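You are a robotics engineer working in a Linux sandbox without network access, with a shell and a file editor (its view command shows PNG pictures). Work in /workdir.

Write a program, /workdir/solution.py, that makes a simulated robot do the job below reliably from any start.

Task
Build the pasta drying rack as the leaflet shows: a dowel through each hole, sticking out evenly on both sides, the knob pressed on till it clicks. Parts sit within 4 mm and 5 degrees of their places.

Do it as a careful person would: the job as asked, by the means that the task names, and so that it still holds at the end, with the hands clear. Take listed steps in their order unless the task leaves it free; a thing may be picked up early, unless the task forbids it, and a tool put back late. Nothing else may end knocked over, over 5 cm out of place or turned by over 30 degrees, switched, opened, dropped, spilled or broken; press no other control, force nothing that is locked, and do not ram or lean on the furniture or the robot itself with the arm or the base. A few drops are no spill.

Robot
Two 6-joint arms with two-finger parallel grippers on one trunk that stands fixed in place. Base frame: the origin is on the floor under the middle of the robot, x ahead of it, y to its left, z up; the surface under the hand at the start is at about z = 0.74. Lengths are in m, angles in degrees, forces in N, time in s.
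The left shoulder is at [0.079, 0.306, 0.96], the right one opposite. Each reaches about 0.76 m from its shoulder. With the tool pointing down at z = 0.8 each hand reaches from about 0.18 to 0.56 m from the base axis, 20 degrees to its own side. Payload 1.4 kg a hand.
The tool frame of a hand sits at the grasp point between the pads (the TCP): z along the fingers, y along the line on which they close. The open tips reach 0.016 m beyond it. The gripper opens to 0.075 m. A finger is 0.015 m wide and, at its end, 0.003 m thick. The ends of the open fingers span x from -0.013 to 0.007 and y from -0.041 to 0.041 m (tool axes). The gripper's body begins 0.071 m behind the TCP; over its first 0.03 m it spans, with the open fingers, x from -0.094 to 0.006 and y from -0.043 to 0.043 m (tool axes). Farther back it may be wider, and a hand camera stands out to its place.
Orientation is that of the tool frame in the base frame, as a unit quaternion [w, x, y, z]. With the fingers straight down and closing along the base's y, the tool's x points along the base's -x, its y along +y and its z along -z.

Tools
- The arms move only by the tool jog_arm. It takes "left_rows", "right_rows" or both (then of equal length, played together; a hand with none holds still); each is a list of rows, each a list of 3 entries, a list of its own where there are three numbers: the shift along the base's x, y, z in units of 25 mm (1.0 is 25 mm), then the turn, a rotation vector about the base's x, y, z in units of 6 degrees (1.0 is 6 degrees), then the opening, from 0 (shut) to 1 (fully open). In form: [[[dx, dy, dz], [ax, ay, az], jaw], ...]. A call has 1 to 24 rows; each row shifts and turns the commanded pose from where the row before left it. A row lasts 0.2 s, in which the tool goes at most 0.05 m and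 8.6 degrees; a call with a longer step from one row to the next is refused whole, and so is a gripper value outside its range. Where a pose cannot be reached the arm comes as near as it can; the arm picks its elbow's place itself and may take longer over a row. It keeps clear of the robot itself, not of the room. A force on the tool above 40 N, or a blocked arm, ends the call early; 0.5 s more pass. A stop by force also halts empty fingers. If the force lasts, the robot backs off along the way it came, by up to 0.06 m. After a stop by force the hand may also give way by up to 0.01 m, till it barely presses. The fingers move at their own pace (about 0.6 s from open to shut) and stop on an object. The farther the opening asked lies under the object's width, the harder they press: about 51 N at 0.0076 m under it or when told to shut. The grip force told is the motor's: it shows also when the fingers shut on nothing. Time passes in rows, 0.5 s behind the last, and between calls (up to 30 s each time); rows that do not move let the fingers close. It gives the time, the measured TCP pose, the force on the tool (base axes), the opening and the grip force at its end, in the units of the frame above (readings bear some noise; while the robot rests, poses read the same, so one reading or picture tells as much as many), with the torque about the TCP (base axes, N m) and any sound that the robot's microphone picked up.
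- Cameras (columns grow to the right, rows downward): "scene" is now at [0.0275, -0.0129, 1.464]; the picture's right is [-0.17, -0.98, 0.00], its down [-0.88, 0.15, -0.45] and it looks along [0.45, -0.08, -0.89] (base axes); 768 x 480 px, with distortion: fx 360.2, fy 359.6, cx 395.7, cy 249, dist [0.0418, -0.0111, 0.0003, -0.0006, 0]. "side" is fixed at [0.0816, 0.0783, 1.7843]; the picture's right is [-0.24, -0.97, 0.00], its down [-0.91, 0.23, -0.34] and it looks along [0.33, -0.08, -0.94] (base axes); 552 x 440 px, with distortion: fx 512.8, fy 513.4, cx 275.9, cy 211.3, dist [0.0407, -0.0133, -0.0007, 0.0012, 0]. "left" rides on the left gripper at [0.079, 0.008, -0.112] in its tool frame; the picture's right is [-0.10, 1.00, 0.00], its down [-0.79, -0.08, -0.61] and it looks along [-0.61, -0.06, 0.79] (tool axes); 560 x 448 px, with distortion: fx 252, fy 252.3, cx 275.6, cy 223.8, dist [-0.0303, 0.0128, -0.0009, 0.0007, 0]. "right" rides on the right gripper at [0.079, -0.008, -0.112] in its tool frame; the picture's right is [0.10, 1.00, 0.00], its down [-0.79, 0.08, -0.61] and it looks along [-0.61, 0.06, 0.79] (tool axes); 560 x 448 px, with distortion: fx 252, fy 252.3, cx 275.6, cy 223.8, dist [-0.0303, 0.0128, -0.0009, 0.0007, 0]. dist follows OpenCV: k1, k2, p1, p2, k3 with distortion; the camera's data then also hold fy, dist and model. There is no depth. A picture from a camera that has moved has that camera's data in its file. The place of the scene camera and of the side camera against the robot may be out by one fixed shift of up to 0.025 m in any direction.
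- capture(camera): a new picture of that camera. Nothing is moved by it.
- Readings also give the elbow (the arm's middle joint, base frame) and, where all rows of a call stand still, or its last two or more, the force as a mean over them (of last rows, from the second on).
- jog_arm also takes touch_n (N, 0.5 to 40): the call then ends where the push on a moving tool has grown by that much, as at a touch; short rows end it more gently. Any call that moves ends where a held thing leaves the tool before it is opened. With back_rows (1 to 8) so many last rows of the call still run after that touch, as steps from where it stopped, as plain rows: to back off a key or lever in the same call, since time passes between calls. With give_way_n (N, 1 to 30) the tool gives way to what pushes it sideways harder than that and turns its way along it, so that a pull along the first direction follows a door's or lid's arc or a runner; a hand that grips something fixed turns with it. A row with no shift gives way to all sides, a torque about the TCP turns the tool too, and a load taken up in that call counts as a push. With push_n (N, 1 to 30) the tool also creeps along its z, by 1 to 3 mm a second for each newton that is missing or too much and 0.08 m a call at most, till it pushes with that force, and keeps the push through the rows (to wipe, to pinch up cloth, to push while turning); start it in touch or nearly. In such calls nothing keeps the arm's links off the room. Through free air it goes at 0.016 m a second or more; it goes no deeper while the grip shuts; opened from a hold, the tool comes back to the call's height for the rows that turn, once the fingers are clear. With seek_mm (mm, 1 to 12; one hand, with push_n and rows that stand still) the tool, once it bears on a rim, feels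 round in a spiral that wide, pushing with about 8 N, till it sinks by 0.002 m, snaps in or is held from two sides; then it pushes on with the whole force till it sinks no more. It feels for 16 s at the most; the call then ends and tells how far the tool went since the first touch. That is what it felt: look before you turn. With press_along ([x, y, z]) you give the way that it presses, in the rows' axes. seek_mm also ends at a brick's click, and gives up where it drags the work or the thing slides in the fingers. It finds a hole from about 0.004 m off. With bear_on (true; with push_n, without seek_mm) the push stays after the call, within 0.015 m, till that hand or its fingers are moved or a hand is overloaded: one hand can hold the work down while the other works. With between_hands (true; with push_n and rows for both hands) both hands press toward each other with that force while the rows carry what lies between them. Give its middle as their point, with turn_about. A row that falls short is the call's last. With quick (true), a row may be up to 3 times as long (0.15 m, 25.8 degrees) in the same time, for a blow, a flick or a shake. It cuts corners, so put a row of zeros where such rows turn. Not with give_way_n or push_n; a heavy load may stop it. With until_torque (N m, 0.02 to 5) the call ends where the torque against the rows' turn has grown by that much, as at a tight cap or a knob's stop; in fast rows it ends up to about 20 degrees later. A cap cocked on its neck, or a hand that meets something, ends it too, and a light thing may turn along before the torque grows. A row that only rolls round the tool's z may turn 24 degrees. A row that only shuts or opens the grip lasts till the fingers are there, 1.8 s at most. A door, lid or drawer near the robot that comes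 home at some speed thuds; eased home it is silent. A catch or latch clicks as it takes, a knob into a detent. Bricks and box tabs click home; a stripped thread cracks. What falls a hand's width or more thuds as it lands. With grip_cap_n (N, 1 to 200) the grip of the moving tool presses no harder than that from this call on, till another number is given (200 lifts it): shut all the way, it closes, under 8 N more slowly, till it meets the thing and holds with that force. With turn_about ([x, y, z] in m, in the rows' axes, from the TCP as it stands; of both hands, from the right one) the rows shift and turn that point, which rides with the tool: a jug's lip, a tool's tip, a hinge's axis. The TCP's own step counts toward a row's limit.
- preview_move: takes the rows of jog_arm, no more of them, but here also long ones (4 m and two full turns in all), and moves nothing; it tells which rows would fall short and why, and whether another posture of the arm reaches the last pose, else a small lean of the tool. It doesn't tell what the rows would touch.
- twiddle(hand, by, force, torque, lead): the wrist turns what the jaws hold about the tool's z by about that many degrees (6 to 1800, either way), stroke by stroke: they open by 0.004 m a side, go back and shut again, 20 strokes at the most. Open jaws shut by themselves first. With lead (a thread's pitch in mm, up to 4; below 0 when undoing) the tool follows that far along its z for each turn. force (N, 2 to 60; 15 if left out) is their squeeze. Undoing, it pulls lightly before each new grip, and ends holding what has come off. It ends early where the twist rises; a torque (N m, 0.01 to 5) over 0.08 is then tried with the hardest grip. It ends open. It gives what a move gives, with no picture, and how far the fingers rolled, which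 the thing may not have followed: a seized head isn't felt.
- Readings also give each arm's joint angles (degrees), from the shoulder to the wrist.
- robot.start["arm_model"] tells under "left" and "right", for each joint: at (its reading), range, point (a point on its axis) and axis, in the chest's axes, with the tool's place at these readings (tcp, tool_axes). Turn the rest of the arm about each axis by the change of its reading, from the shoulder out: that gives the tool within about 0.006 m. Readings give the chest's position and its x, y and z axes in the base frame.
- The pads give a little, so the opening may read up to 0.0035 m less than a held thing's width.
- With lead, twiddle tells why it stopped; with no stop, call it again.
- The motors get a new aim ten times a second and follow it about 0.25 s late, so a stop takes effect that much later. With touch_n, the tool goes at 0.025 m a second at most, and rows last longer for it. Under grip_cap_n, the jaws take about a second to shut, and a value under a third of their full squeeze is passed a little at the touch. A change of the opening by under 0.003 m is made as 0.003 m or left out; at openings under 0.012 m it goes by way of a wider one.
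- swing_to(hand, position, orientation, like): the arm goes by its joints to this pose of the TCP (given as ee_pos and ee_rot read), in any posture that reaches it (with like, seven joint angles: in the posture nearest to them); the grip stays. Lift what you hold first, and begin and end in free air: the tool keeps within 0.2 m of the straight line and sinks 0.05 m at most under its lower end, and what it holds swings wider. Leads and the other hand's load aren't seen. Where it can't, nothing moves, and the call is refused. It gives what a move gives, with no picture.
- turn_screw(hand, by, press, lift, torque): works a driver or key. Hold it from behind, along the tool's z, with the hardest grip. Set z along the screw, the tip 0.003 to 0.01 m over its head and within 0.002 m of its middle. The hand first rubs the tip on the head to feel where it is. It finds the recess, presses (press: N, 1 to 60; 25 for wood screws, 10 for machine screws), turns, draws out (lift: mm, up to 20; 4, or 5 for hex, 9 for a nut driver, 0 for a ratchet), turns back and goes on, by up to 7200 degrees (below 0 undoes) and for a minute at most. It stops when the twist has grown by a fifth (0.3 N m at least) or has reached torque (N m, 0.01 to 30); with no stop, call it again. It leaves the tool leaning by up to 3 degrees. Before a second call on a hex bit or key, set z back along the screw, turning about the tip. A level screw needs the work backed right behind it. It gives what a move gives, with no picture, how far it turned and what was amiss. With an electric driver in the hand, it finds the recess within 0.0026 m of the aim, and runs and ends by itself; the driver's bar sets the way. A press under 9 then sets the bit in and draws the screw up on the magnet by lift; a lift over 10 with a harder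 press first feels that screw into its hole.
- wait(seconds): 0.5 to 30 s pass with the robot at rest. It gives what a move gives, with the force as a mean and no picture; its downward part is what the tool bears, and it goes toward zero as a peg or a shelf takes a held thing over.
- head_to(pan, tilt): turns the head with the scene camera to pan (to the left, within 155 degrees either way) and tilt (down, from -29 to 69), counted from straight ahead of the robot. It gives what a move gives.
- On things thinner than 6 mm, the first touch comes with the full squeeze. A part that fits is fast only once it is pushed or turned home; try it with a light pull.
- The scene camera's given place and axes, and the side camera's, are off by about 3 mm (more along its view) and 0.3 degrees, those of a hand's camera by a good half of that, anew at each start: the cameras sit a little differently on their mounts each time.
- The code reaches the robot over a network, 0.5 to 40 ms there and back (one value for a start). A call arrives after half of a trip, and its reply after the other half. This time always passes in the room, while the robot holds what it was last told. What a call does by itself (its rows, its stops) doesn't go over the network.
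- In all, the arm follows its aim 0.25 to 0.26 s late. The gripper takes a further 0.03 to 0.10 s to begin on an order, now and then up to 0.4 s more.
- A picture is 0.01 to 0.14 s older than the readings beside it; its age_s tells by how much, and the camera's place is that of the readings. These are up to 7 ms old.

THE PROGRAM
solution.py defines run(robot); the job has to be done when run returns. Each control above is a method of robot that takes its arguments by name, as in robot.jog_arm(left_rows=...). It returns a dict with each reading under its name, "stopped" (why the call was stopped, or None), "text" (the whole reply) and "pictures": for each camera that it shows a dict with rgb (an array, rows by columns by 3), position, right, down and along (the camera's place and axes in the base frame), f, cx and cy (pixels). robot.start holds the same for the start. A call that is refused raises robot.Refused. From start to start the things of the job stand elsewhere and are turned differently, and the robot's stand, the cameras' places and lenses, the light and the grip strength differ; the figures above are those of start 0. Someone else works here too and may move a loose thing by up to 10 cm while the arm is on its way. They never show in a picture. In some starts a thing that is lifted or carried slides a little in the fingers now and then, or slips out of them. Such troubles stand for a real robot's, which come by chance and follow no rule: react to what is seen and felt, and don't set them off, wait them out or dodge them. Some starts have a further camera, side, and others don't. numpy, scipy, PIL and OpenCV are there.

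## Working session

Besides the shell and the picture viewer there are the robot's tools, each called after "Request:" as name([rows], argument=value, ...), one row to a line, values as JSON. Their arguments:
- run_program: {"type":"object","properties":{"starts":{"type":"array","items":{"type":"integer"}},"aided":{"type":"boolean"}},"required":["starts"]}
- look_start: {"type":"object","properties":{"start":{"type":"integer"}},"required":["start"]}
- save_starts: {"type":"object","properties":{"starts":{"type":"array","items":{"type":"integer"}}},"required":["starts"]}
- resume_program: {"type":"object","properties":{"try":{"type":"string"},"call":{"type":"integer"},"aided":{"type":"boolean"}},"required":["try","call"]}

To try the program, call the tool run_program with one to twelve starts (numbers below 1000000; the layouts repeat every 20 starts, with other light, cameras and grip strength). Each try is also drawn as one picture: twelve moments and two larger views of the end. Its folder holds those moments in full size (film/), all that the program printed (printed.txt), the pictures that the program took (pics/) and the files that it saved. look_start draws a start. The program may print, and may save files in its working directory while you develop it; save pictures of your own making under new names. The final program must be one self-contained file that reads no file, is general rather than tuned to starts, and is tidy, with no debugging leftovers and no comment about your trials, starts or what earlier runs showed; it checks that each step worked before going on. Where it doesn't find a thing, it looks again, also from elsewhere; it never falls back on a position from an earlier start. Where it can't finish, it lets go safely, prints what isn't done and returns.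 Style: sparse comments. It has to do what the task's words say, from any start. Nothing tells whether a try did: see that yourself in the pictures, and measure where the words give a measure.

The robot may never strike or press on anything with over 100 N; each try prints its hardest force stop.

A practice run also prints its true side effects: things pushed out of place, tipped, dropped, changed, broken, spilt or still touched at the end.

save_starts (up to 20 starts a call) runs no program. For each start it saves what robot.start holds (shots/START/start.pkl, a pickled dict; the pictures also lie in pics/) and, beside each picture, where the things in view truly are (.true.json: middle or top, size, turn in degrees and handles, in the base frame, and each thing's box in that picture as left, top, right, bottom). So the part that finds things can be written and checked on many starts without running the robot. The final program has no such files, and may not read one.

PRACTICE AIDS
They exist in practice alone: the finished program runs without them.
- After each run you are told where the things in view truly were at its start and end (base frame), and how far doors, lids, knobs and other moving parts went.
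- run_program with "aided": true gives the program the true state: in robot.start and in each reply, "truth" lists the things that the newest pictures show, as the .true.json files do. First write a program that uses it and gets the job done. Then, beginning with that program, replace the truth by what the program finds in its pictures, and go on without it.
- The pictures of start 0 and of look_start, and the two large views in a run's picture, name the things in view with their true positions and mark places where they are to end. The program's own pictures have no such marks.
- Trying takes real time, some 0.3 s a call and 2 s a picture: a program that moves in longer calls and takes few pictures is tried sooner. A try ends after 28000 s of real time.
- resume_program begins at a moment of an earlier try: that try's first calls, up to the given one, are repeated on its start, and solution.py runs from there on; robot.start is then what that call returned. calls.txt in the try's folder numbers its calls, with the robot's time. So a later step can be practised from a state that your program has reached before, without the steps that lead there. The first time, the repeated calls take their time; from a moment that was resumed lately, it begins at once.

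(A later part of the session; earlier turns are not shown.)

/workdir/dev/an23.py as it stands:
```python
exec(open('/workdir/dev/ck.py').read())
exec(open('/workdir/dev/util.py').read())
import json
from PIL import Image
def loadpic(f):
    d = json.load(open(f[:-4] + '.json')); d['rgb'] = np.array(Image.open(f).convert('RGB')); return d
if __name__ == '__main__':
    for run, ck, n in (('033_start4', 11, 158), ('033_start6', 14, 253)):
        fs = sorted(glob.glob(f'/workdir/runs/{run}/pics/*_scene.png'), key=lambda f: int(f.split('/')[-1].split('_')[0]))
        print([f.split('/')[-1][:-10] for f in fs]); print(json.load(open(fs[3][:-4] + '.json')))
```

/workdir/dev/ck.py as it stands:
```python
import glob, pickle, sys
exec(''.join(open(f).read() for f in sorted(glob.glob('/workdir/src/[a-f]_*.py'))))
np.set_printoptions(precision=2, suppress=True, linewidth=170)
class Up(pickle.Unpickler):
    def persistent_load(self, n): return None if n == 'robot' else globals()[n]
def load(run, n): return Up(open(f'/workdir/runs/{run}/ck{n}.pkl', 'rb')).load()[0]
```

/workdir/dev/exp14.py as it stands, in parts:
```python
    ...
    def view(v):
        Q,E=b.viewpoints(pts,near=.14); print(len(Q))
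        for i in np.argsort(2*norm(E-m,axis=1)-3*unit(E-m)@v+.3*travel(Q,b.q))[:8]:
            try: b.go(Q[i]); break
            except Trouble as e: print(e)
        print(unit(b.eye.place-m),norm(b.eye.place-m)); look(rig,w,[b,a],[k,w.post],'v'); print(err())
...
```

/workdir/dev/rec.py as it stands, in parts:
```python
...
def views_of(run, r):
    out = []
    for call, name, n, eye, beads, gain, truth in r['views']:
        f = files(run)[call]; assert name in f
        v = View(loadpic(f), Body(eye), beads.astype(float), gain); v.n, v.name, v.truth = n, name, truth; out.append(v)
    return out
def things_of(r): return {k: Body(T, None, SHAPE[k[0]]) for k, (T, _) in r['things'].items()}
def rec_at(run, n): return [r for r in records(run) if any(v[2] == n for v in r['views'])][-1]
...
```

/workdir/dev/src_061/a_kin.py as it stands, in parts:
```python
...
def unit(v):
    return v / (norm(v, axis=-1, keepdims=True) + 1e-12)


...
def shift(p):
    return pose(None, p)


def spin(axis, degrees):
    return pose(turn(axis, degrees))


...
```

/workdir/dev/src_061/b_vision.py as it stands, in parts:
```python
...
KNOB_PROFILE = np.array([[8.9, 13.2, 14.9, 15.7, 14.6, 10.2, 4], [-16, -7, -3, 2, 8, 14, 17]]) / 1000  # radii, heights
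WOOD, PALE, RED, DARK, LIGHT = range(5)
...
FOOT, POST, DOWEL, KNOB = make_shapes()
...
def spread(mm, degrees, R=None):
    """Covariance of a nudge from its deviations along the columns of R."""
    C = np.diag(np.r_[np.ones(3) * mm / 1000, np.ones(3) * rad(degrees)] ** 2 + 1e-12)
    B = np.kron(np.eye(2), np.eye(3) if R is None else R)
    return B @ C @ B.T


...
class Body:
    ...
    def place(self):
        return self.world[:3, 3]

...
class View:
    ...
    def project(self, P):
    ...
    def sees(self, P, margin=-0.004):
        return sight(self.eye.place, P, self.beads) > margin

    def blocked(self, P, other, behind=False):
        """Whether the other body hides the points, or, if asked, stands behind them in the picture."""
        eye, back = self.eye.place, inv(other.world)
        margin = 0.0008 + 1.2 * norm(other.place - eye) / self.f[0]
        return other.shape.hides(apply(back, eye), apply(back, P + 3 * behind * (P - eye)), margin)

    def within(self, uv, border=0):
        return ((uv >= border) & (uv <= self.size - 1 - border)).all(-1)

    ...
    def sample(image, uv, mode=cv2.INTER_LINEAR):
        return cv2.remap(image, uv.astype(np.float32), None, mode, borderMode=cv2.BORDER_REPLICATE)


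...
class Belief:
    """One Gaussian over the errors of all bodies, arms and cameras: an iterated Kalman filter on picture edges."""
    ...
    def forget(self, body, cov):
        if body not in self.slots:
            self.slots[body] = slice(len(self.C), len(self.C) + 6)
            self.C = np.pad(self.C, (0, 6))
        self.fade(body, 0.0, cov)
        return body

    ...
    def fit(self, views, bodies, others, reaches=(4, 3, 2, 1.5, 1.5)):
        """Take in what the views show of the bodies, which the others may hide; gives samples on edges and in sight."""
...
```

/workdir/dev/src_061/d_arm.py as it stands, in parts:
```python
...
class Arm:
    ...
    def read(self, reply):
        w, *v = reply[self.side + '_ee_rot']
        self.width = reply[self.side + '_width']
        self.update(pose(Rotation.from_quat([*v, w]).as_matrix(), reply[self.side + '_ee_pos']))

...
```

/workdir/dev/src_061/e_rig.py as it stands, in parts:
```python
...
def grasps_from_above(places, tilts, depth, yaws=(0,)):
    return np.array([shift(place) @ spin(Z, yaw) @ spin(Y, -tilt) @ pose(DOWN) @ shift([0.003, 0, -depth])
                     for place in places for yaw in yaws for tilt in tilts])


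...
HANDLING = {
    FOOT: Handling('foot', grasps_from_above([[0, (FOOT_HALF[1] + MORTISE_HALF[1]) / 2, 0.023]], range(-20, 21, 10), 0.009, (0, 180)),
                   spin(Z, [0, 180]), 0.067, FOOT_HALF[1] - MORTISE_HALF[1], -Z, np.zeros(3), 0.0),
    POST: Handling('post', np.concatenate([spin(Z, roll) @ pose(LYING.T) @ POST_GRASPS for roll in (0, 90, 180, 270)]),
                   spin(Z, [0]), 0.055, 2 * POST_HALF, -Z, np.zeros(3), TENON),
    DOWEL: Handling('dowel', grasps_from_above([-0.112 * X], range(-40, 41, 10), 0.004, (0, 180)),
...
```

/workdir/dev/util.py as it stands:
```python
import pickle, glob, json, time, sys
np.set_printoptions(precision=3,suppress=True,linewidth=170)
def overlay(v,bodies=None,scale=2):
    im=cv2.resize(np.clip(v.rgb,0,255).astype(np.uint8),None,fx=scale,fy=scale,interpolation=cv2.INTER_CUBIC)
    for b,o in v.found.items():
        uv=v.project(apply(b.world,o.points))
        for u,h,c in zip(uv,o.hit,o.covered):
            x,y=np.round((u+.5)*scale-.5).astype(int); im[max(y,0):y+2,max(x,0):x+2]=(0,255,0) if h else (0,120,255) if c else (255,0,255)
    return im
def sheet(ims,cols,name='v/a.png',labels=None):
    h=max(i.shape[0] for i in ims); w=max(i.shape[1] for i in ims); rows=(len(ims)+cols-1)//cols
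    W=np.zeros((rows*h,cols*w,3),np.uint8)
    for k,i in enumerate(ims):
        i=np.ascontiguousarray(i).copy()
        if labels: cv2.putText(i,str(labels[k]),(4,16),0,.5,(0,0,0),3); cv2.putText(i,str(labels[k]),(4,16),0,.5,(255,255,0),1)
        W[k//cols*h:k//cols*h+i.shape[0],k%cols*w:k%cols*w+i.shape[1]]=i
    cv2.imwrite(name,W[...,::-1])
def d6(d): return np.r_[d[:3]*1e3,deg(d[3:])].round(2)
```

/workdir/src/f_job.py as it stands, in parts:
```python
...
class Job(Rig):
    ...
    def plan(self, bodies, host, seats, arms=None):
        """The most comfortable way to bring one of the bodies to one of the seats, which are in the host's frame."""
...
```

```bash
cd /workdir; for d in runs/062*; do echo == $d; grep "DROP\|LANDED\|LATER\|TROUBLE\|pick\| k [0-9]*/\|find" $d/log.txt | sed 's/"//g' | cut -c1-200 | tail -n +4; done | cut -c1-175 | grep -v "see x.*p [0-9]" | head -150
```

```text
== runs/062_start20
 101.0  pick k left grasp 6 comfort 13 [284.99 -76.78 755.83]
 109.3   see x1 10l k 30/38 | moved [-0.6 -0.5 -0.  -0.   0.   0. ] 
 111.7   see x1 11l k 22/30 | moved [-0.6 -0.2  0.  -0.  -0.  -0. ] 
 119.6   see x1 12l 13s k 17/20 | moved [-0.5 -1.1 -0.3  0.4  0.2  0. ] 
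 121.1 DROP from [282.02 -77.11 782.37]
 130.1 LANDED [{'name': 'red knob', 'centre': [0.277, -0.077, 0.756], 'size': [0.032, 0.032, 0.032], 'yaw': -170.0, 'tilt': 0, 'foot_top_z': [0.74, 0.772]}]
 135.6 LATER [{'name': 'red knob', 'centre': [0.277, -0.077, 0.756], 'size': [0.032, 0.032, 0.032], 'yaw': -170.0, 'tilt': 0, 'foot_top_z': [0.74, 0.772]}]
 135.6   find 14 missing []
 143.5   see x1 15l k 49/56 | moved [-0.7  0.2  1.6 -0.8  1.   0. ] 
 147.9   see x1 16l k 44/55 | moved [ 0.1 -0.3 -1.4  0.5 -0.9 -0. ] 
 152.2   see x1 17l k 51/57 | moved [ 0.1 -0.1 -0.3 -0.5  0.1 -0. ] 
 163.7   see x1 18r k 56/56 | moved [ 1.   1.5  0.8 -0.1 -0.  -0. ] 
 168.4   see x1 19r k 31/36 | moved [-0.4  0.2  1.4  0.1  0.  -0. ] 
 173.1   see x1 20r k 56/56 | moved [ 0.1 -0.3 -0.2  0.2  0.2  0. ] 
 180.4  pick k left grasp 5 comfort 14 [284.94 -74.33 757.53]
 187.2   see x1 21l k 39/50 | moved [ 0.9  0.  -0.2 -0.   0.   0. ] 
 188.6   see x1 22l k 26/34 | moved [-0.2 -0.1 -0.2 -0.1  0.  -0. ] 
 196.5   see x1 23l 24s k 20/20 | moved [ 0.2 -1.3 -0.5  1.   0.   0.1] 
 198.0 DROP from [286.26 -76.04 844.45]
 207.0 LANDED [{'name': 'red knob', 'centre': [0.278, -0.077, 0.756], 'size': [0.032, 0.032, 0.032], 'yaw': -170.0, 'tilt': 0, 'foot_top_z': [0.74, 0.772]}]
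 212.5 LATER [{'name': 'red knob', 'centre': [0.278, -0.077, 0.756], 'size': [0.032, 0.032, 0.032], 'yaw': -170.0, 'tilt': 0, 'foot_top_z': [0.74, 0.772]}]
 212.5   find 25 missing []
 219.2   see x1 26l k 40/52 | moved [-0.2 -0.3 -0.7  0.1 -0.2  0. ] 
 223.5   see x1 27l k 32/38 | moved [ 0.   0.  -0.2 -0.4  0.1 -0. ] 
 228.6   see x1 28l k 61/63 | moved [-0.2  0.1  0.1 -1.9  1.3 -0. ] 
 240.5   see x1 29r k 53/54 | moved [ 0.1  0.2  0.2 -0.1 -0.2  0. ] 
 244.6   see x1 30r k 38/46 | moved [-0.2 -0.1  0.5 -0.1  0.2 -0. ] 
 252.4   see x1 31r k 44/54 | moved [-0.  -0.  -0.  -0.  -0.2  0. ] 
 256.5  pick k left grasp 3 comfort 13 [285.57 -74.84 756.  ]
 263.2   see x1 32l k 43/54 | moved [-0.1 -0.9 -0.   0.   0.2 -0.1] 
 264.7   see x1 33l k 44/53 | moved [-0.1  0.2  0.1  0.1 -0.  -0. ] 
 271.0   see x1 34l 35s k 26/28 | moved [ 0.6 -1.4  1.   0.4 -0.4  0.1] 
 273.3 DROP from [286.69 -76.37 911.95]
 282.4 LANDED [{'name': 'red knob', 'centre': [0.279, -0.079, 0.756], 'size': [0.032, 0.032, 0.032], 'yaw': -170.0, 'tilt': 0, 'foot_top_z': [0.74, 0.772]}]
 287.9 LATER [{'name': 'red knob', 'centre': [0.279, -0.079, 0.756], 'size': [0.032, 0.032, 0.032], 'yaw': -170.0, 'tilt': 0, 'foot_top_z': [0.74, 0.772]}]
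 287.9   find 36 missing []
 296.7   see x1 37l k 48/56 | moved [-0.6 -0.1  2.3  1.4 -1.  -0.1] 
 299.9   see x1 38l k 45/56 | moved [ 0.3 -0.2 -0.7 -0.6  0.4  0. ] 
 303.4   see x1 39l k 46/55 | moved [ 0.1 -0.1 -0.4  0.  -0.2 -0. ] 
 315.4   see x1 40r k 40/54 | moved [ 0.4  0.1 -0.5 -0.  -0.  -0. ] 
 322.6   see x1 41r k 46/54 | moved [-0.1  0.1  0.1  0.   0.4 -0. ] 
 329.0   see x1 42r k 42/54 | moved [ 0.1  0.1 -0.2  0.1 -0.1 -0. ] 
== runs/062_start23
  85.8  pick k left grasp 5 comfort 14 [452.35 -74.95 756.39]
  94.9   see x1 10l k 30/50 | moved [ 0.  -2.2 -0.  -0.  -0.  -0. ] 
  97.3   see x3 11l k 12/44 | moved [ 3.3  1.3 -0.2  0.  -0.  -0. ] 
 104.0   see x2 12l 13s k 12/20 | moved [ 4.1 -0.5 -2.2 -0.5  0.8  0.1] 
 105.5 DROP from [435.99 -80.24 785.23]
 115.0 LANDED [{'name': 'red knob', 'centre': [0.414, -0.092, 0.756], 'size': [0.032, 0.032, 0.032], 'yaw': 42.0, 'tilt': 79, 'foot_top_z': [0.735, 0.776]}]
 120.6 LATER [{'name': 'red knob', 'centre': [0.414, -0.092, 0.756], 'size': [0.032, 0.032, 0.032], 'yaw': 42.0, 'tilt': 79, 'foot_top_z': [0.735, 0.776]}]
 120.6   find 14 missing []
 129.3   see x1 15l k 31/45 | moved [ 0.4 -0.2 -0.7 -0.  -0.  -0. ] 
 133.3   see x1 16l k 38/47 | moved [ 0.2 -0.1 -0.4 -0.2 -0.5 -0.1] 
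 138.0   see x1 17l k 24/40 | moved [ 0.7 -0.8 -0.4 -0.1  0.1 -0. ] 
 152.2   see x1 18r k 55/62 | moved [-0.2  0.1  0.1 -0.6 -0.4 -0. ] 
 157.2   see x1 19r k 24/30 | moved [ 0.8  0.3 -0.3  0.  -0.1  0. ] 
 160.1   see x1 20r k 35/49 | moved [-0.1 -0.2  0.  -0.1 -0.1  0. ] 
 164.3  pick k left grasp 4 comfort 12 [407.74 -97.57 754.29]
 171.7   see x1 21l k 29/44 | moved [ 0.4 -0.4  0.   0.   0.1 -0. ] 
 173.1   see x1 22l k 27/38 | moved [-0.1  0.1 -0.   0.   0.   0. ] 
 178.8   see x3 23l 24s k 10/30 | moved [14.8 -6.3 -4.1  2.   2.3 -0.2] 
 180.4 DROP from [ 423.09 -104.53  836.17]
 189.7 LANDED [{'name': 'red knob', 'centre': [0.345, -0.165, 0.756], 'size': [0.032, 0.032, 0.032], 'yaw': -43.0, 'tilt': 79, 'foot_top_z': [0.735, 0.776]}]
 195.3 LATER [{'name': 'red knob', 'centre': [0.345, -0.165, 0.756], 'size': [0.032, 0.032, 0.032], 'yaw': -43.0, 'tilt': 79, 'foot_top_z': [0.735, 0.776]}]
 195.3   find 25 missing []
 203.7   see x1 26l k 22/38 | moved [-0.6  0.2  1.3  0.2  0.1 -0. ] 
 208.6   see x2 27l k 22/43 | moved [ 0.3 -0.7 -0.4  1.2  0.5  0.1] 
 215.7   see x1 28l k 37/60 | moved [-0.1  0.2  0.2 -0.  -1.4 -0.1] 
 228.2   see x1 29r k 34/44 | moved [ 0.6 -0.3 -1.1 -0.1 -0.1 -0. ] 
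 235.2   see x1 30r k 34/57 | moved [-0.4 -0.5 -0.2  0.2 -0.   0. ] 
 240.6   see x1 31r k 23/29 | moved [-0.7 -0.  -0.3  0.   0.1  0. ] 
 245.2  pick k right grasp 3 comfort 12 [ 335.43 -170.01  755.55]
 250.6   see x1 32r k 34/41 | moved [ 0.3 -1.  -0.1  0.  -0.  -0. ] 
 253.9   see x1 33r k 28/38 | moved [-0.  -0.3 -0.   0.   0.1  0. ] 
 260.5   see x2 34r 35s k 10/24 | moved [ 0.3  2.5  4.   0.6 -0.2 -0. ] 
 262.9 DROP from [ 340.36 -176.25  917.83]
 271.0 LANDED [{'name': 'red knob', 'centre': [0.362, -0.16, 0.756], 'size': [0.032, 0.032, 0.032], 'yaw': -41.0, 'tilt': 159, 'foot_top_z': [0.733, 0.78]}]
 276.5 LATER [{'name': 'red knob', 'centre': [0.362, -0.16, 0.756], 'size': [0.032, 0.032, 0.032], 'yaw': -41.0, 'tilt': 159, 'foot_top_z': [0.733, 0.78]}]
 276.5   find 36 missing []
 285.1   see x1 37l k 37/50 | moved [ 1.5 -0.9 -3.5  0.1 -0.2  0. ] 
 290.2   see x1 38l k 14/23 | moved [-2.3  0.8  4.8  0.1 -0.5 -0. ] 
 294.6   see x2 39l k 19/44 | moved [-0.  -0.2 -0.2 -0.2 -0.  -0. ] 
 307.2   see x2 40r k 19/38 | moved [-0.5 -0.2 -0.3  0.2 -0.1  0. ] 
 311.9   see x1 41r k 30/50 | moved [ 0.9  0.1  0.7 -0.6 -0.6 -0. ] 
 316.7   see x2 42r k 20/51 | moved [-0.8 -0.1  0.2  0.   0.1 -0. ] 
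== runs/062_start29
  92.7  pick k right grasp 7 comfort 13 [361.44   2.27 755.78]
 100.5   see x1 10r k 32/44 | moved [-0.1 -0.6 -0.   0.   0.  -0. ] 
 101.9   see x1 11r k 30/40 | moved [-0.1  0.1 -0.   0.   0.   0. ] 
 108.8   see x1 12r 13s k 45/50 | moved [ 1.3  0.7 -0.1 -0.4 -0.  -0.1] 
 110.3 DROP from [362.86   1.05 783.89]
 119.0 LANDED [{'name': 'red knob', 'centre': [0.361, -0.004, 0.756], 'size': [0.032, 0.032, 0.032], 'yaw': -156.0, 'tilt': 0, 'foot_top_z': [0.74, 0.772]}]
 124.5 LATER [{'name': 'red knob', 'centre': [0.361, -0.004, 0.756], 'size': [0.032, 0.032, 0.032], 'yaw': -156.0, 'tilt': 0, 'foot_top_z': [0.74, 0.772]}]
 124.5   find 14 missing []
 132.6   see x1 15l k 56/56 | moved [-1.6 -0.8  1.6  0.7 -0.7 -0. ] 
 136.8   see x1 16l k 39/52 | moved [-0.  -0.2 -0.2 -0.2  0.2  0. ] 
 140.5   see x1 17l k 28/50 | moved [-0.1  0.2 -0.7  0.1 -0.3  0. ] 
 152.2   see x1 18r k 59/60 | moved [-0.   0.2  0.   0.  -0.3  0. ] 
 156.8   see x1 19r k 43/52 | moved [ 0.5 -0.  -0.6  0.1  0.   0. ] 
 163.9   see x1 20r k 45/54 | moved [ 0.1  0.3 -0.1 -0.3 -0.2 -0. ] 
 170.2  pick k right grasp 7 comfort 13 [359.77   1.37 755.58]
 175.6   see x1 21r k 24/43 | moved [-1.9 -0.5 -0.3  0.  -0.1  0. ] 
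 177.0   see x2 22r k 18/40 | moved [-0.4  0.7 -0.   0.  -0.   0. ] 
 183.3   see x1 23r 24s k 13/22 | moved [ 1.  -1.   0.3  0.1  0.1 -0. ] 
 184.8 DROP from [359.24   0.8  841.66]
 192.6 LANDED [{'name': 'red knob', 'centre': [0.362, -0.002, 0.756], 'size': [0.032, 0.032, 0.032], 'yaw': -156.0, 'tilt': 0, 'foot_top_z': [0.74, 0.772]}]
 198.1 LATER [{'name': 'red knob', 'centre': [0.362, -0.002, 0.756], 'size': [0.032, 0.032, 0.032], 'yaw': -156.0, 'tilt': 0, 'foot_top_z': [0.74, 0.772]}]
 198.1   find 25 missing []
 204.3   see x1 26l k 55/58 | moved [ 0.7  0.  -1.5  0.5 -1.7 -0. ] 
 208.2   see x1 27l k 34/39 | moved [-0.8 -0.5  1.7  0.1  0.1 -0. ] 
 211.6   see x1 28l k 56/56 | moved [-0.6 -0.3  0.6  0.2 -0.1  0. ] 
 224.8   see x1 29r k 44/57 | moved [ 0.1  0.1 -0.4  0.6  0.1  0. ] 
 228.6   see x1 30r k 42/53 | moved [ 0.1  0.1 -0.4 -0.2 -0.1 -0. ] 
 233.2   see x2 31r k 29/53 | moved [ 0.1  0.  -0.1  0.2  0.   0. ] 
 239.4  pick k right grasp 7 comfort 13 [360.46   3.7  755.55]
 244.8   see x1 32r k 26/44 | moved [-0.9 -1.3 -0.2  0.  -0.   0. ] 
 247.2   see x2 33r k 21/40 | moved [-0.9  0.9  0.2 -0.  -0.  -0. ] 
 252.4   see x1 34r 35s k 12/18 | moved [-0.  -0.5  0.1 -0.5 -0.2 -0. ] 
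 254.7 DROP from [360.16   4.3  913.96]
 262.5 LANDED [{'name': 'red knob', 'centre': [0.361, 0.001, 0.756], 'size': [0.032, 0.032, 0.032], 'yaw': -155.0, 'tilt': 0, 'foot_top_z': [0.74, 0.772]}]
 268.0 LATER [{'name': 'red knob', 'centre': [0.361, 0.001, 0.756], 'size': [0.032, 0.032, 0.032], 'yaw': -155.0, 'tilt': 0, 'foot_top_z': [0.74, 0.772]}]
 268.0   find 36 missing []
 274.0   see x1 37l k 33/46 | moved [ 0.4 -0.  -0.9 -0.3 -0.3 -0. ] 
 279.1   see x4 38l k 6/48 | moved [0. 0. 0. 0. 0. 0.] ASTRAY k
 285.4   see x3 39l k 56/62 | moved [  8.2 -65.9   0.2  -0.   -0.2  -0. ] 
 296.9   see x1 40r k 46/57 | moved [ 1.   0.2 -0.4  0.  -0.2 -0. ] 
 301.6   see x2 41r k 20/33 | moved [-0.2  0.4 -1.9 -0.1  0.   0. ] 
 306.9   see x1 42r k 50/58 | moved [ 0.   0.1  0.1 -0.1  0.  -0. ] 
== runs/062_start36
  88.5  pick k left grasp 5 comfort 9 [ 234.76 -221.08  755.88]
  99.0   see x1 10l k 37/46 | moved [-1.2 -1.3  0.   0.   0.   0. ] 
 100.4   see x1 11l k 26/35 | moved [ 0.   0.2  0.  -0.   0.   0. ] 
 107.0   see x1 12l 13s k 14/24 | moved [-1.  -1.1  1.8  0.4 -0.1  0. ] 
 108.6 DROP from [ 250.39 -205.97  784.35]
 119.5 LANDED [{'name': 'red knob', 'centre': [0.26, -0.186, 0.756], 'size': [0.032, 0.032, 0.032], 'yaw': -145.0, 'tilt': 79, 'foot_top_z': [0.733, 0.778]}]
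 125.1 LATER [{'name': 'red knob', 'centre': [0.26, -0.186, 0.756], 'size': [0.032, 0.032, 0.032], 'yaw': -145.0, 'tilt': 79, 'foot_top_z': [0.733, 0.778]}]
 125.1   find 14 missing []
 134.0   see x1 15l k 40/42 | moved [-0.8  0.5  1.9 -0.4  0.6  0.1] 
 138.5   see x1 16l k 22/26 | moved [ 0.8 -0.5 -2.6 -0.1 -0.4  0. ] 
 144.7   see x1 17l k 55/63 | moved [-0.5 -0.1  0.1  1.4  1.2 -0. ] 
 156.5   see x1 18r k 49/56 | moved [-0.6  0.7  0.3  0.2 -0.3 -0. ] 
 163.2   see x2 19r k 23/42 | moved [-0.1  0.  -0.3  0.   0.  -0. ] 
 167.2   see x1 20r k 34/56 | moved [-0.7  0.2  0.3 -0.2 -0.1  0. ] 
```

```bash
cd /workdir; cat > dev/an52.py <<'E'
exec(open('/workdir/dev/rec.py').read())
exec(open('/workdir/dev/util.py').read())
ims, names = [], []
for run, ns in (('062_start23', [15, 16, 17, 18, 19, 20, 26, 27, 28, 29, 30, 31, 37, 38, 39, 40, 41, 42]), ('062_start36', range(15, 21)), ('062_start20', range(15, 21)), ('062_start29', range(26, 32))):
    for n in ns:
        r = rec_at(run, n); v = views_of(run, r)[0]
        c = v.project(r['things']['k'][0][None, :3, 3])[0]
        im = cv2.getRectSubPix(np.clip(v.rgb * 1.4, 0, 255).astype(np.uint8), (70, 70), tuple(map(float, c)))
        ims.append(cv2.resize(im, None, fx=3, fy=3, interpolation=cv2.INTER_CUBIC)); names.append(f'{run[-2:]}/{n}')
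sheet(ims, 6, '/workdir/v/a.png', names)
E
python dev/an52.py
```

```text
(no output)
```

View /workdir/v/a.png

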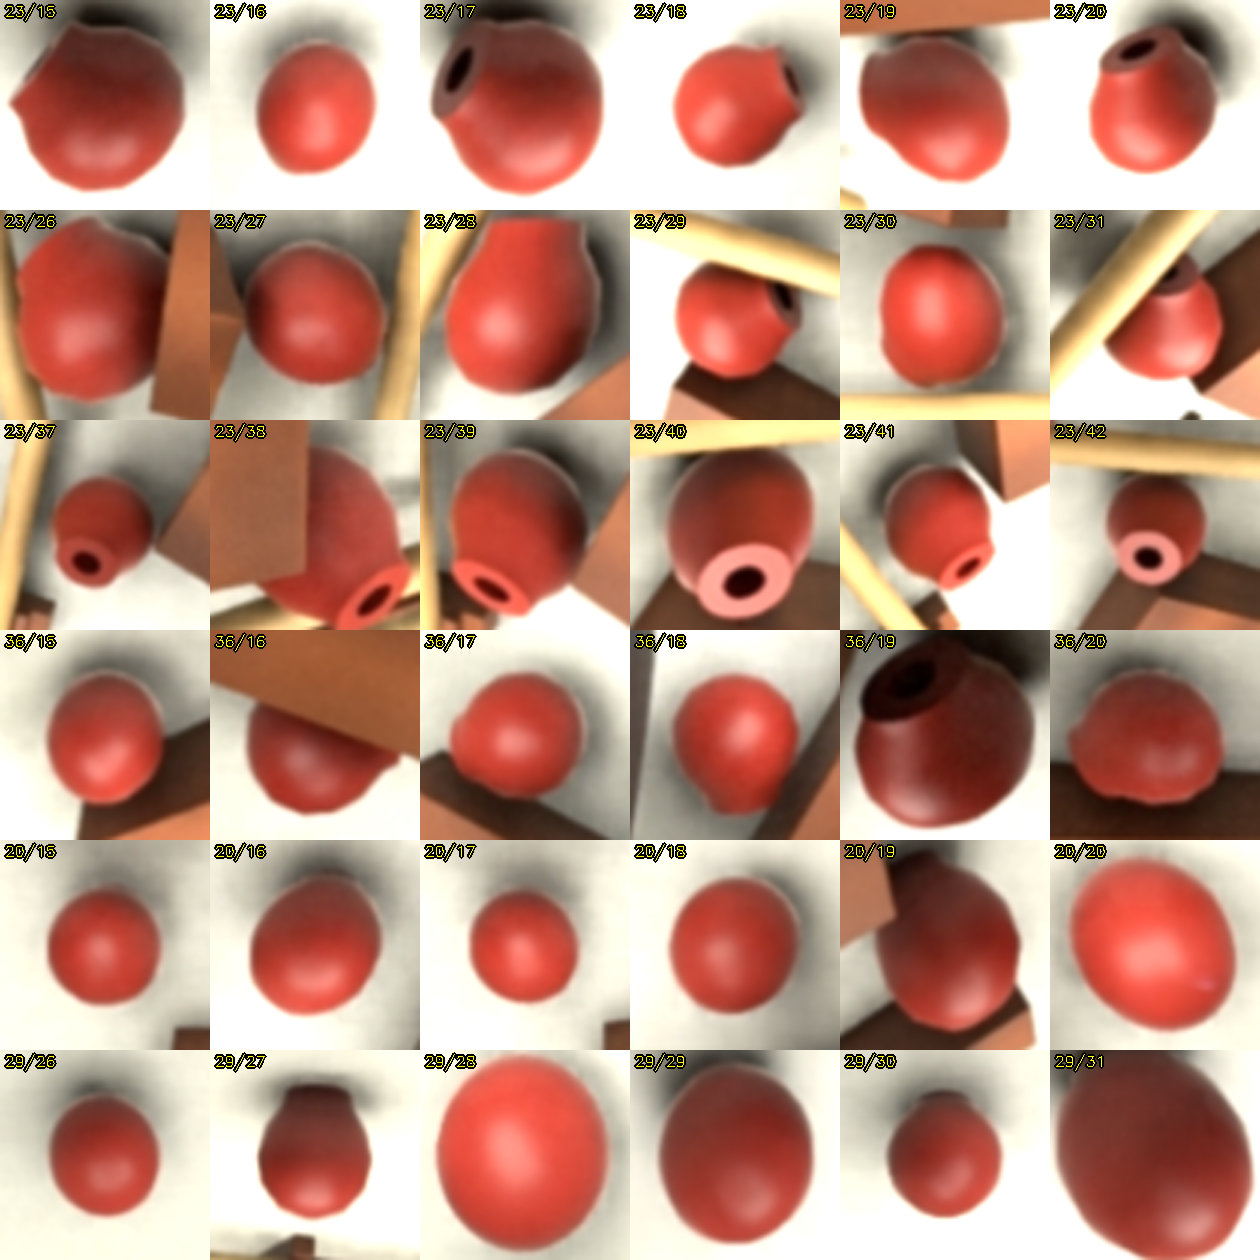

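```bash
cd /workdir; head -12 dev/an23.py | cut -c1-200; cat > dev/an53.py <<'E'
exec(open('/workdir/dev/rec.py').read())
A = list(range(0, 360, 20))
ways = np.concatenate([np.eye(4)[None], spin(Z, A) @ spin(Y, 79)])
for run, ns in (('062_start23', range(15, 21)), ('062_start23', range(26, 32)), ('062_start36', range(15, 21)), ('062_start20', range(15, 21)), ('062_start20', range(26, 32)), ('062_start29', range(15, 21)), ('062_start29', range(26, 32))):
    total = 0; print(run)
    for n in ns:
        r = rec_at(run, n); v = views_of(run, r)[0]; th = things_of(r); k = th['k']; p = k.place.copy(); sc = []
        for W in ways:
            k.T = shift(p) @ W; B = Belief(); B.forget(k, spread([2, 2, 1], 2))
            h, s = B.fit([v], [k], list(th.values()))[k]; sc.append(h / max(s, 20))
        sc = np.array(sc); total = total + sc
        print('  ', n, 'up %.2f' % unit(v.eye.place - p)[2], ' '.join('%3.0f' % (100 * x) for x in sc), '->', ([-1] + A)[sc.argmax()])
    print('   all       ', ' '.join('%3.0f' % (100 * x / 6) for x in total), '->', ([-1] + A)[total.argmax()])
E
time python dev/an53.py
```

```text
exec(open('/workdir/dev/ck.py').read())
exec(open('/workdir/dev/util.py').read())
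import json
from PIL import Image
def loadpic(f):
    d = json.load(open(f[:-4] + '.json')); d['rgb'] = np.array(Image.open(f).convert('RGB')); return d
if __name__ == '__main__':
    for run, ck, n in (('033_start4', 11, 158), ('033_start6', 14, 253)):
        fs = sorted(glob.glob(f'/workdir/runs/{run}/pics/*_scene.png'), key=lambda f: int(f.split('/')[-1].split('_')[0]))
        print([f.split('/')[-1][:-10] for f in fs]); print(json.load(open(fs[3][:-4] + '.json')))
062_start23
   15 up 0.64  69  76  71  60  49  54  37  47  50  59  64  60  56  37  51  35  66  63  74 -> 0
   16 up 0.68  81  60  69  76  88  90  89  80  76  64  57  85  67  76  73  89  71  63  81 -> 80
   17 up 0.52  58  49  60  46  46  52  67  31  59  53  59  55  53  62  40  25  38  31  56 -> 100
   18 up 0.87  90  65  82 100  69  68  68  67  96  74  54  57  67  73  71  69  68  69  59 -> 40
   19 up 0.40  77  92  94  90  94  90  73  83  80  76  55  61  65  65  42  24  70  78  84 -> 20
   20 up 0.58  73  68  66  69  69  56  51  42  50  38  57  73  62  65  38  36  52  58  59 -> -1
   all         75  68  74  74  69  68  64  58  69  61  58  65  62  63  53  46  61  60  69 -> -1
062_start23
   26 up 0.77  65  70  76  85  76  63  50  49  52  52  73  52  78  71  50  73  71  74  76 -> 40
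   27 up 0.70  51  54  76  81  72  42  40  73  81  88  74  68  65  68  79  74  81  69  67 -> 160
   28 up 0.85  64  67  71  76  59  57  62  45  38  34  44  44  55  42  49  37  69  70  80 -> 340
   29 up 0.72  77  58  54  69  83  96  88  59  67  38  47  38  49  78  67  54  54  48  29 -> 80
   30 up 0.85  63  62  65  92  77  85  75  71  50  65  71  61  97  78  87  55  57  52  59 -> 220
   31 up 0.48  83  70  73  78  82  81  88  75  63  64  46  58  80  78  82  78  61  58  51 -> 100
   all         67  63  69  80  75  71  67  62  58  57  59  53  71  69  69  62  65  62  60 -> 40
062_start36
   15 up 0.65  95  78  83  74  69  74  82  95  97  92  79  72  76  85  89  97  96 100  87 -> 320
   16 up 0.54  85  65  82  90  89  83  86  70  90  95  93  93  97  91  75  56  55  48  58 -> 220
   17 up 0.89  87  64  58  59  62  65  75  98  87  81  64  67  81  56  65  96  96  83  69 -> 120
   18 up 0.98  88  59  38  67  74  89  82  88  89  74  40  74  73  52  63  54  63  77  37 -> 80
   19 up 0.44  52  59  89  67  59  59  58  70  65  49  61  21  53  60  55  64  57  49  48 -> 20
   20 up 0.79  72  82  75  77  89  88  94  94  87  77  77  73  49  59  61  70  77  77  51 -> 100
   all         80  68  71  72  74  77  79  86  86  78  69  67  71  67  68  73  74  72  58 -> 120
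062_start20
   15 up 0.79  88  68  74  78  83  83  78  74  68  67  80  78  81  94  97  83  79  80  67 -> 260
   16 up 0.77  85 100 100  90  73 100  68  67  73  74  84  86  79  75  70  68  80  86  83 -> 0
   17 up 0.82  91  69  74  77  81  81  77  73  69  68  81  83  82  93  87  79  78  81  69 -> 240
   18 up 0.93 100  96  95  92 100  81  68  68  69  71  73  74  74  72  71  69  76  91  96 -> -1
   19 up 0.44  88  38  72  40  64  74  76  73  61  58  65  56  53  60  81  78  82  71  56 -> -1
   20 up 0.95 100  71  73  71  69  70  68  68  78  81 100 100  81  81  68  68  69  69  71 -> -1
   all         92  74  81  75  79  82  72  70  70  70  81  79  75  79  79  74  77  80  74 -> -1
062_start20
   26 up 0.65  77  73  59  68  49  59  70  84  92  88  70  60  51  74  77  78  82  77  77 -> 140
   27 up 0.52  85  43  57  72  77  73  72  42  51  51  27  60  71  70  89  80  65  73  44 -> 260
   28 up 0.90  97 100  89  89 100  93  76  85  68  68  71  72  76  77  72  68  68  67  81 -> 0
   29 up 0.89 100 100 100 100  93  95  73  54  57  57  55  61  70  55  67  73  81  96  96 -> -1
   30 up 0.77  87  93  98  91  74  67  78  81  78  96 100 100  92 100  83  78  54  66  83 -> 180
   31 up 0.77  76  96  75  89  57  52  66  67  67  76  72  75  41  67  62  72  80  85 100 -> 340
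   all         87  84  79  85  75  73  73  69  69  73  66  71  67  74  75  75  72  77  80 -> -1
062_start29
   15 up 0.95 100  71  71  71  69  68  68  77  81  82 100  81  81  80  68  68  69  70  71 -> -1
   16 up 0.63  79  74  74  54  52  69  76  84  82  67  61  44  57  43  62  84  80  87  84 -> 320
   17 up 0.59  57  64  55  63  55  51  50  46  38  51  64  64  63  54  47  54  51  47  67 -> 340
   18 up 0.85  97 100  89  81 100  81  68  71  75  77  79  77  75  71  68  68  83  88  87 -> 0
   19 up 0.60  83  54  54  84  73  77  86  78  74  69 100  69  66  73  88  88  88  84  68 -> 180
   20 up 0.71  87  81  79  84  58  66  77  88  97  79  62  72  60  74  78  71  80  76  87 -> 140
   all         84  74  71  73  68  69  71  74  74  71  78  68  67  66  69  72  75  75  77 -> -1
062_start29
   26 up 0.84  98 100  89  87  84  69  70  72  76  78  81  77  73  71  70  81  83  82  92 -> 0
   27 up 0.28  85  82  60  55  67  78  80  77  76  54  38  57  51  50  68  77  75  76  61 -> -1
   28 up 0.95 100  71  72  72  70  69  70  68  65  81  81 100 100  81  65  68  68  69  68 -> -1
   29 up 0.81  80  71  74  78  91  85  57  66  69  57  68  68  69  70  71  70  70  62  67 -> 60
   30 up 0.69  79  83  71  77  52  56  64  82  88  86  67  63  59  62  62  62  69  75  87 -> 140
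   31 up 0.64  53  51  64  72  77  61  52  45  46  46  44  43  59  60  64  51  49  51  64 -> 60
   all         82  76  72  74  73  70  66  68  70  67  63  68  68  65  67  68  69  69  73 -> -1
real	0m31.954s
user	0m31.574s
sys	0m0.147s
```

```bash
cd /workdir; cat > dev/an54.py <<'E'
exec(open('/workdir/dev/rec.py').read())
def misfit(view, knob, axes, others):
    """How badly the knob's outline agrees with its top pointing along each of the axes."""
    a, radii = np.arange(72) * np.pi / 36, np.arange(22, 48) / 2000
    u = unit(np.cross(knob.place - view.eye.place, X + Y))
    out = np.outer(np.cos(a), u) + np.outer(np.sin(a), np.cross(unit(knob.place - view.eye.place), u))
    rim = knob.place + 0.019 * out
    free = view.sees(rim, 0) & view.within(view.project(rim))
    for other in others:
        if other is not knob:
            free &= ~view.blocked(rim, other)
    red = view.sample(view.kinds, view.project(knob.place + out[:, None] * radii[:, None]))[..., RED]
    up = axes @ out.T
    support = (np.stack([np.sqrt(1 - up ** 2), up], -1) @ KNOB_PROFILE).max(-1)
    miss = red.sum(1) / 2000 - (support[:, None] / np.maximum(np.cos(a - a[:, None]), 0.01)).min(-1)
    A = np.c_[out, np.ones(len(a))][free]
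    miss = miss[:, free] - miss[:, free] @ A @ np.linalg.pinv(A)
    return np.minimum(abs(miss), 0.001).sum(1) * 1000
A = list(range(0, 360, 15))
ways = np.concatenate([np.eye(4)[None], spin(Z, A) @ spin(Y, 79)])
for run, ns in (('062_start23', range(15, 21)), ('062_start23', range(26, 32)), ('062_start23', range(37, 43)),('062_start36', range(15, 21)), ('062_start20', range(15, 21)), ('062_start20', range(26, 32)), ('062_start20', range(37, 43)), ('062_start29', range(15, 21)), ('062_start29', range(26, 32))):
    total = 0; print(run)
    for n in ns:
        r = rec_at(run, n); v = views_of(run, r)[0]; th = things_of(r); k = th['k']
        sc = misfit(v, k, ways[:, :3, 2], list(th.values())); total = total + sc
        print('  ', n, 'up %.2f' % unit(v.eye.place - k.place)[2], ' '.join('%2.0f' % x for x in sc), '->', ([-1] + A)[sc.argmin()])
    print('   all       ', ' '.join('%2.0f' % (x / 6) for x in total), '->', ([-1] + A)[total.argmin()])
E
time python dev/an54.py
```

```text
062_start23
   15 up 0.64 60 61 58 47 41 35 26 28 40 44 48 53 51 48 43 39 42 47 51 50 46 55 57 58 61 -> 75
   16 up 0.68 43 53 54 52 47 31 16 18 29 42 51 56 58 56 48 51 47 45 44 47 53 56 57 56 52 -> 75
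   17 up 0.52 57 58 56 41 34 30 39 39 38 47 52 56 51 45 40 36 31 33 44 52 57 53 60 60 61 -> 60
   18 up 0.87 34 61 53 50 41 33 28 37 47 55 61 62 63 62 59 55 50 47 47 47 49 55 59 63 63 -> 75
   19 up 0.40 34 22 19 13 12  8 12 13 23 32 30 30 26 36 41 42 36 37 41 44 43 37 30 31 29 -> 60
   20 up 0.58 59 59 61 57 42 22 21 34 42 50 58 61 61 57 55 49 46 44 50 53 55 55 58 60 60 -> 75
   all        48 52 50 43 36 27 24 28 37 45 50 53 52 51 48 45 42 42 46 49 50 52 53 55 54 -> 75
062_start23
   26 up 0.77 40 41 39 32 22 22 32 38 43 43 43 41 35 34 37 40 42 41 39 39 41 42 41 43 42 -> 45
   27 up 0.70 30 32 25 19 18 31 40 44 45 44 44 47 45 38 34 35 35 34 27 21 21 29 37 39 40 -> 45
   28 up 0.85 50 48 40 30 23 24 37 46 53 58 58 55 50 49 49 52 51 48 46 49 52 56 57 57 54 -> 45
   29 up 0.72 20 36 37 34 30 25 19 21 27 33 36 32 37 38 37 39 41 32 24 27 36 39 39 37 35 -> 75
   30 up 0.85 36 44 37 28 24 23 27 36 44 46 49 49 50 46 46 45 45 45 41 38 38 43 47 47 48 -> 60
   31 up 0.48 17 26 31 28 23 16 17 16 18 17 21 20 21 22 16 14 16 17 16 17 20 25 25 27 27 -> 210
   all        32 38 35 29 23 23 29 34 38 40 42 41 40 38 36 38 38 36 32 32 35 39 41 42 41 -> 45
062_start23
   37 up 0.93 38 48 47 47 47 49 53 54 55 54 52 43 29 20 34 47 53 53 52 51 53 52 49 49 46 -> 180
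   38 up 0.45 35 34 33 33 32 33 35 35 34 34 37 39 38 36 36 37 37 33 31 33 36 34 35 34 35 -> 255
   39 up 0.74 48 48 47 45 44 43 47 50 51 52 49 40 35 36 39 44 44 44 42 48 50 50 50 50 48 -> 165
   40 up 0.58 42 45 45 45 44 39 40 38 37 35 36 39 39 42 44 44 42 49 50 50 45 34 35 34 40 -> 300
   41 up 0.75 43 46 44 44 42 43 45 44 51 51 50 47 36 22 26 37 43 43 40 43 47 48 49 49 47 -> 180
   42 up 0.72 29 50 50 48 44 46 44 39 32 34 38 37 42 42 39 40 47 51 51 46 33 27 32 41 48 -> 300
   all        39 45 44 44 42 42 44 44 43 43 44 41 37 33 36 41 44 45 44 45 44 41 42 43 44 -> 180
062_start36
   15 up 0.65 47 45 46 41 49 53 52 52 48 38 26 22 24 37 50 53 53 56 58 57 55 52 49 46 44 -> 150
   16 up 0.54 10 23 11  9 10 11 10 10  9  9  5  6 10  9 10 10 10 13 17 24 23 21 21 21 23 -> 135
   17 up 0.89 36 53 54 56 61 60 58 57 51 41 25 30 43 55 59 62 63 60 54 55 56 54 55 54 54 -> 135
   18 up 0.98 46 50 52 53 53 54 54 51 43 28 16 30 44 52 55 55 56 57 53 46 44 45 46 45 46 -> 135
   19 up 0.44 57 57 61 64 67 68 65 60 54 40 37 45 49 56 56 59 62 61 62 60 60 59 51 55 56 -> 135
   20 up 0.79 52 56 57 59 60 59 53 44 40 33 29 31 40 50 55 57 56 56 55 57 54 51 56 59 58 -> 135
   all        41 47 47 47 50 51 49 45 41 31 23 27 35 43 47 49 50 50 50 50 49 47 46 47 47 -> 135
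062_start20
   15 up 0.79 28 53 55 52 45 38 37 41 47 52 54 54 50 47 51 51 52 52 51 50 50 51 48 46 50 -> -1
   16 up 0.77 34 52 53 50 49 49 47 42 49 53 54 53 45 40 37 38 43 49 51 52 50 47 51 52 52 -> -1
   17 up 0.82 25 51 51 49 45 42 42 45 50 53 52 51 47 45 50 50 51 51 53 52 51 51 47 47 51 -> -1
   18 up 0.93 10 53 53 53 50 46 43 41 47 51 52 53 54 53 52 50 49 49 48 49 51 50 47 47 52 -> -1
   19 up 0.44 25 51 49 47 46 42 35 32 40 43 49 54 55 56 55 56 54 51 46 42 43 44 51 51 52 -> -1
   20 up 0.95  7 53 53 51 50 50 51 50 48 45 44 48 50 49 48 47 45 44 46 49 51 52 51 51 52 -> -1
   all        21 52 52 50 48 45 42 42 47 49 50 52 50 48 49 49 49 49 49 49 50 49 49 49 51 -> -1
062_start20
   26 up 0.65 40 52 52 51 50 56 57 56 46 27 20 23 35 49 55 56 53 48 53 53 51 48 42 41 48 -> 135
   27 up 0.52 18 36 33 24 11 10 11 18 36 41 37 31 23 30 32 33 28 15 10 17 30 34 37 30 37 -> 255
   28 up 0.90  9 53 55 54 51 49 48 46 44 43 51 54 56 56 53 50 48 46 45 49 50 53 53 52 48 -> -1
   29 up 0.89  9 12 21 31 34 31 25 21 23 34 41 40 40 39 39 41 38 28 26 28 31 29 25 16 10 -> -1
   30 up 0.77 33 23 22 34 42 44 39 35 32 30 36 42 46 46 46 45 47 45 39 41 37 34 34 34 29 -> 15
   31 up 0.77 31 54 53 52 50 53 54 53 50 43 33 32 35 44 53 55 55 53 47 49 50 49 47 50 53 -> -1
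   all        23 38 39 41 40 40 39 38 39 36 36 37 39 44 46 47 45 39 37 39 41 41 40 37 37 -> -1
062_start20
   37 up 0.77 30 49 44 41 42 42 38 39 41 35 32 30 33 32 30 34 45 50 50 49 42 46 47 48 50 -> -1
   38 up 0.76 35 51 51 50 46 37 33 35 42 50 51 51 51 44 49 51 50 53 52 51 50 52 51 47 50 -> 75
   39 up 0.79 32 53 53 52 52 48 44 49 50 51 50 46 39 40 42 46 50 51 53 50 44 50 51 51 51 -> -1
   40 up 0.74 36 54 53 49 53 53 52 46 35 25 26 36 45 52 54 55 50 52 54 52 49 48 48 50 52 -> 120
   41 up 0.75 33 52 54 54 53 46 47 47 47 48 51 52 53 55 55 54 51 54 52 49 43 32 33 35 45 -> 300
   42 up 0.73 31 50 49 48 47 48 50 51 47 54 55 55 53 44 35 36 34 45 53 56 56 54 52 53 51 -> -1
   all        33 51 51 49 49 46 44 45 44 44 44 45 46 44 44 46 47 51 52 51 48 47 47 47 50 -> -1
062_start29
   15 up 0.95  6 49 50 50 51 53 53 53 51 47 44 46 46 45 46 46 44 45 50 54 54 53 52 50 50 -> -1
   16 up 0.63 30 57 57 59 60 59 53 42 32 28 33 44 54 59 58 58 54 55 51 44 32 28 41 50 54 -> 300
   17 up 0.59 41 49 37 30 38 45 50 54 51 57 57 57 52 35 23 20 25 39 53 57 57 54 56 56 55 -> 210
   18 up 0.85 18 52 52 53 52 48 43 50 51 51 51 49 46 46 47 48 50 52 52 50 44 47 51 52 52 -> -1
   19 up 0.60 26 60 60 58 57 54 49 39 21 31 44 52 57 58 58 59 58 55 46 37 32 34 45 53 58 -> 105
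   20 up 0.71 30 53 56 54 56 58 57 54 42 30 27 32 45 54 56 57 55 51 55 51 47 42 44 47 51 -> 135
   all        25 53 52 51 52 53 51 49 41 41 43 47 50 49 48 48 48 49 51 49 44 43 48 51 53 -> -1
062_start29
   26 up 0.84 20 52 52 52 50 44 50 52 52 51 49 45 43 43 46 50 52 52 51 49 46 52 51 51 50 -> -1
   27 up 0.28 26 62 62 63 62 59 53 47 48 49 55 60 63 63 62 63 62 60 49 45 46 46 54 60 61 -> -1
   28 up 0.95  6 50 50 50 50 51 52 52 52 51 47 43 46 48 48 48 48 47 44 46 50 52 53 52 51 -> -1
   29 up 0.81 21 51 53 52 51 50 48 48 49 50 45 50 54 56 56 53 45 39 37 41 49 54 55 54 51 -> -1
   30 up 0.69 33 52 56 56 53 57 58 56 49 33 23 24 34 49 56 58 57 54 54 54 49 45 41 43 48 -> 135
   31 up 0.64 37 55 55 54 49 40 39 44 51 54 54 52 55 56 56 47 29 19 22 28 47 56 58 58 53 -> 240
   all        24 54 54 54 53 50 50 50 50 48 46 46 49 53 54 53 49 45 43 44 48 51 52 53 52 -> -1
real	0m2.353s
user	0m2.432s
sys	0m0.069s
```

```bash
cd /workdir; cat dev/ck.py; cat > dev/an55.py <<'E'
exec(open('/workdir/dev/ck.py').read())
base = HANDLING[KNOB]
for s in (10, 11, 14, 15, 16, 23, 25, 26, 27, 28):
    job = load(f'059_start{s}', 16)
    k = job.knob; p = k.place.copy(); print(s, p.round(3), 'rack', job.foot.place.round(3))
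    for name, tilts in (('now', (0, 10, 20, 25, 30, 35, 40, 45)), ('neg', (-45, -30, 0, 10, 20, 25, 30, 35, 40, 45)), ('far', (-60, -45, -30, 0, 10, 20, 25, 30, 35, 40, 45, 60))):
        HANDLING[KNOB] = base._replace(grasps=grasps_from_above([0 * X], tilts, 0.005)); out = []
        for a in range(0, 360, 30):
            k.T = shift(p) @ spin(Z, a) @ spin(Y, 79)
            out.append(job.plan([k], None, shift(p) @ base.turns).comfort)
        print('   ', name, ' '.join('%3.0f' % c for c in out))
E
```

```text
import glob, pickle, sys
exec(''.join(open(f).read() for f in sorted(glob.glob('/workdir/src/[a-f]_*.py'))))
np.set_printoptions(precision=2, suppress=True, linewidth=170)
class Up(pickle.Unpickler):
    def persistent_load(self, n): return None if n == 'robot' else globals()[n]
def load(run, n): return Up(open(f'/workdir/runs/{run}/ck{n}.pkl', 'rb')).load()[0]
```

```bash
cd /workdir; time python dev/an55.py
```

```text
10 [ 0.55 -0.23  0.76] rack [ 0.45 -0.1   0.74]
    now -99 -99 -99 -99 -99 -99 -99 -99   9   9 -99 -99
    neg -99 -99 -99 -99 -99 -99 -99  -9   9   9 -99 -99
    far -99 -99 -99 -99 -99 -99 -99  -9   9   9  -3 -99
11 [ 0.45 -0.3   0.76] rack [ 0.36 -0.17  0.74]
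    now -99 -99 -99 -99 -99 -99 -99 -99  13  13   9 -99
    neg -99 -99 -99 -99 -99 -99   4   4  13  13   9 -99
    far -99 -99 -99 -99 -99 -99   4   4  13  13   9 -12
14 [0.24 0.04 0.76] rack [ 0.29 -0.08  0.74]
    now -99   9  13 -99 -99 -99 -99 -99 -99 -99 -99 -99
    neg -99   9  13   8 -99 -99 -99 -99 -99 -99 -99 -99
    far -99   9  13   8 -99 -99 -99 -99 -99 -99 -99 -99
15 [ 0.48 -0.16  0.76] rack [ 0.42 -0.04  0.74]
    now -99 -99 -99 -99 -99 -99 -99 -99 -99  13  12 -99
    neg -99 -99 -99 -99 -99 -99 -99   8   8  13  12 -99
    far -99 -99 -99 -99 -99 -99 -99   8   8  13  12 -99
16 [ 0.24 -0.26  0.76] rack [ 0.33 -0.13  0.74]
    now -99 -99 -99 -99 -99 -99 -99 -99 -99   5   5   5
    neg -99 -99 -99 -99 -99 -99 -99 -99 -99   5   5   5
    far -99 -99 -99 -99 -99 -99 -99 -99 -99   5   5   5
23 [0.44 0.05 0.76] rack [ 0.32 -0.07  0.74]
    now -99 -99   2   9 -99 -99 -99 -99 -99 -99 -99 -99
    neg -99 -99   2   9  -5 -99 -99 -99 -99 -99 -99 -99
    far -99  -8   2   9  -5 -99 -99 -99 -99 -99 -99 -99
25 [ 0.3  -0.25  0.76] rack [ 0.29 -0.11  0.74]
    now -99 -99 -99 -99 -99 -99 -99 -99  13  13  13  13
    neg -99 -99 -99 -99 -99 -99 -99 -99  13  13  13  13
    far -99 -99 -99 -99 -99 -99 -99  -1  13  13  13  13
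26 [ 0.46 -0.25  0.76] rack [ 0.34 -0.12  0.74]
    now -99 -99 -99 -99 -99 -99 -99 -99   4   9 -99 -99
    neg -99 -99 -99 -99 -99 -99 -99   2   4   9 -99 -99
    far -99 -99 -99 -99 -99 -99 -99   2   4   9  -3 -99
27 [ 0.33 -0.15  0.76] rack [ 0.3  -0.03  0.74]
    now -99 -99 -99 -99 -99 -99 -99 -99 -99  13  13   9
    neg -99 -99 -99 -99 -99 -99 -99  13  13  13  13   9
    far -99 -99 -99 -99 -99 -99  -4  13  13  13  13   9
28 [ 0.25 -0.04  0.76] rack [ 0.39 -0.03  0.74]
    now -99 -99 -99 -99 -99 -99 -99 -99 -99 -99 -99 -99
    neg -99 -99 -99  -8  -8 -99 -99 -99  -6   3 -99 -99
    far -99 -99 -99  -8  -8 -99 -99 -99  -6   3 -99 -99
real	0m5.111s
user	0m9.705s
sys	0m0.093s
```

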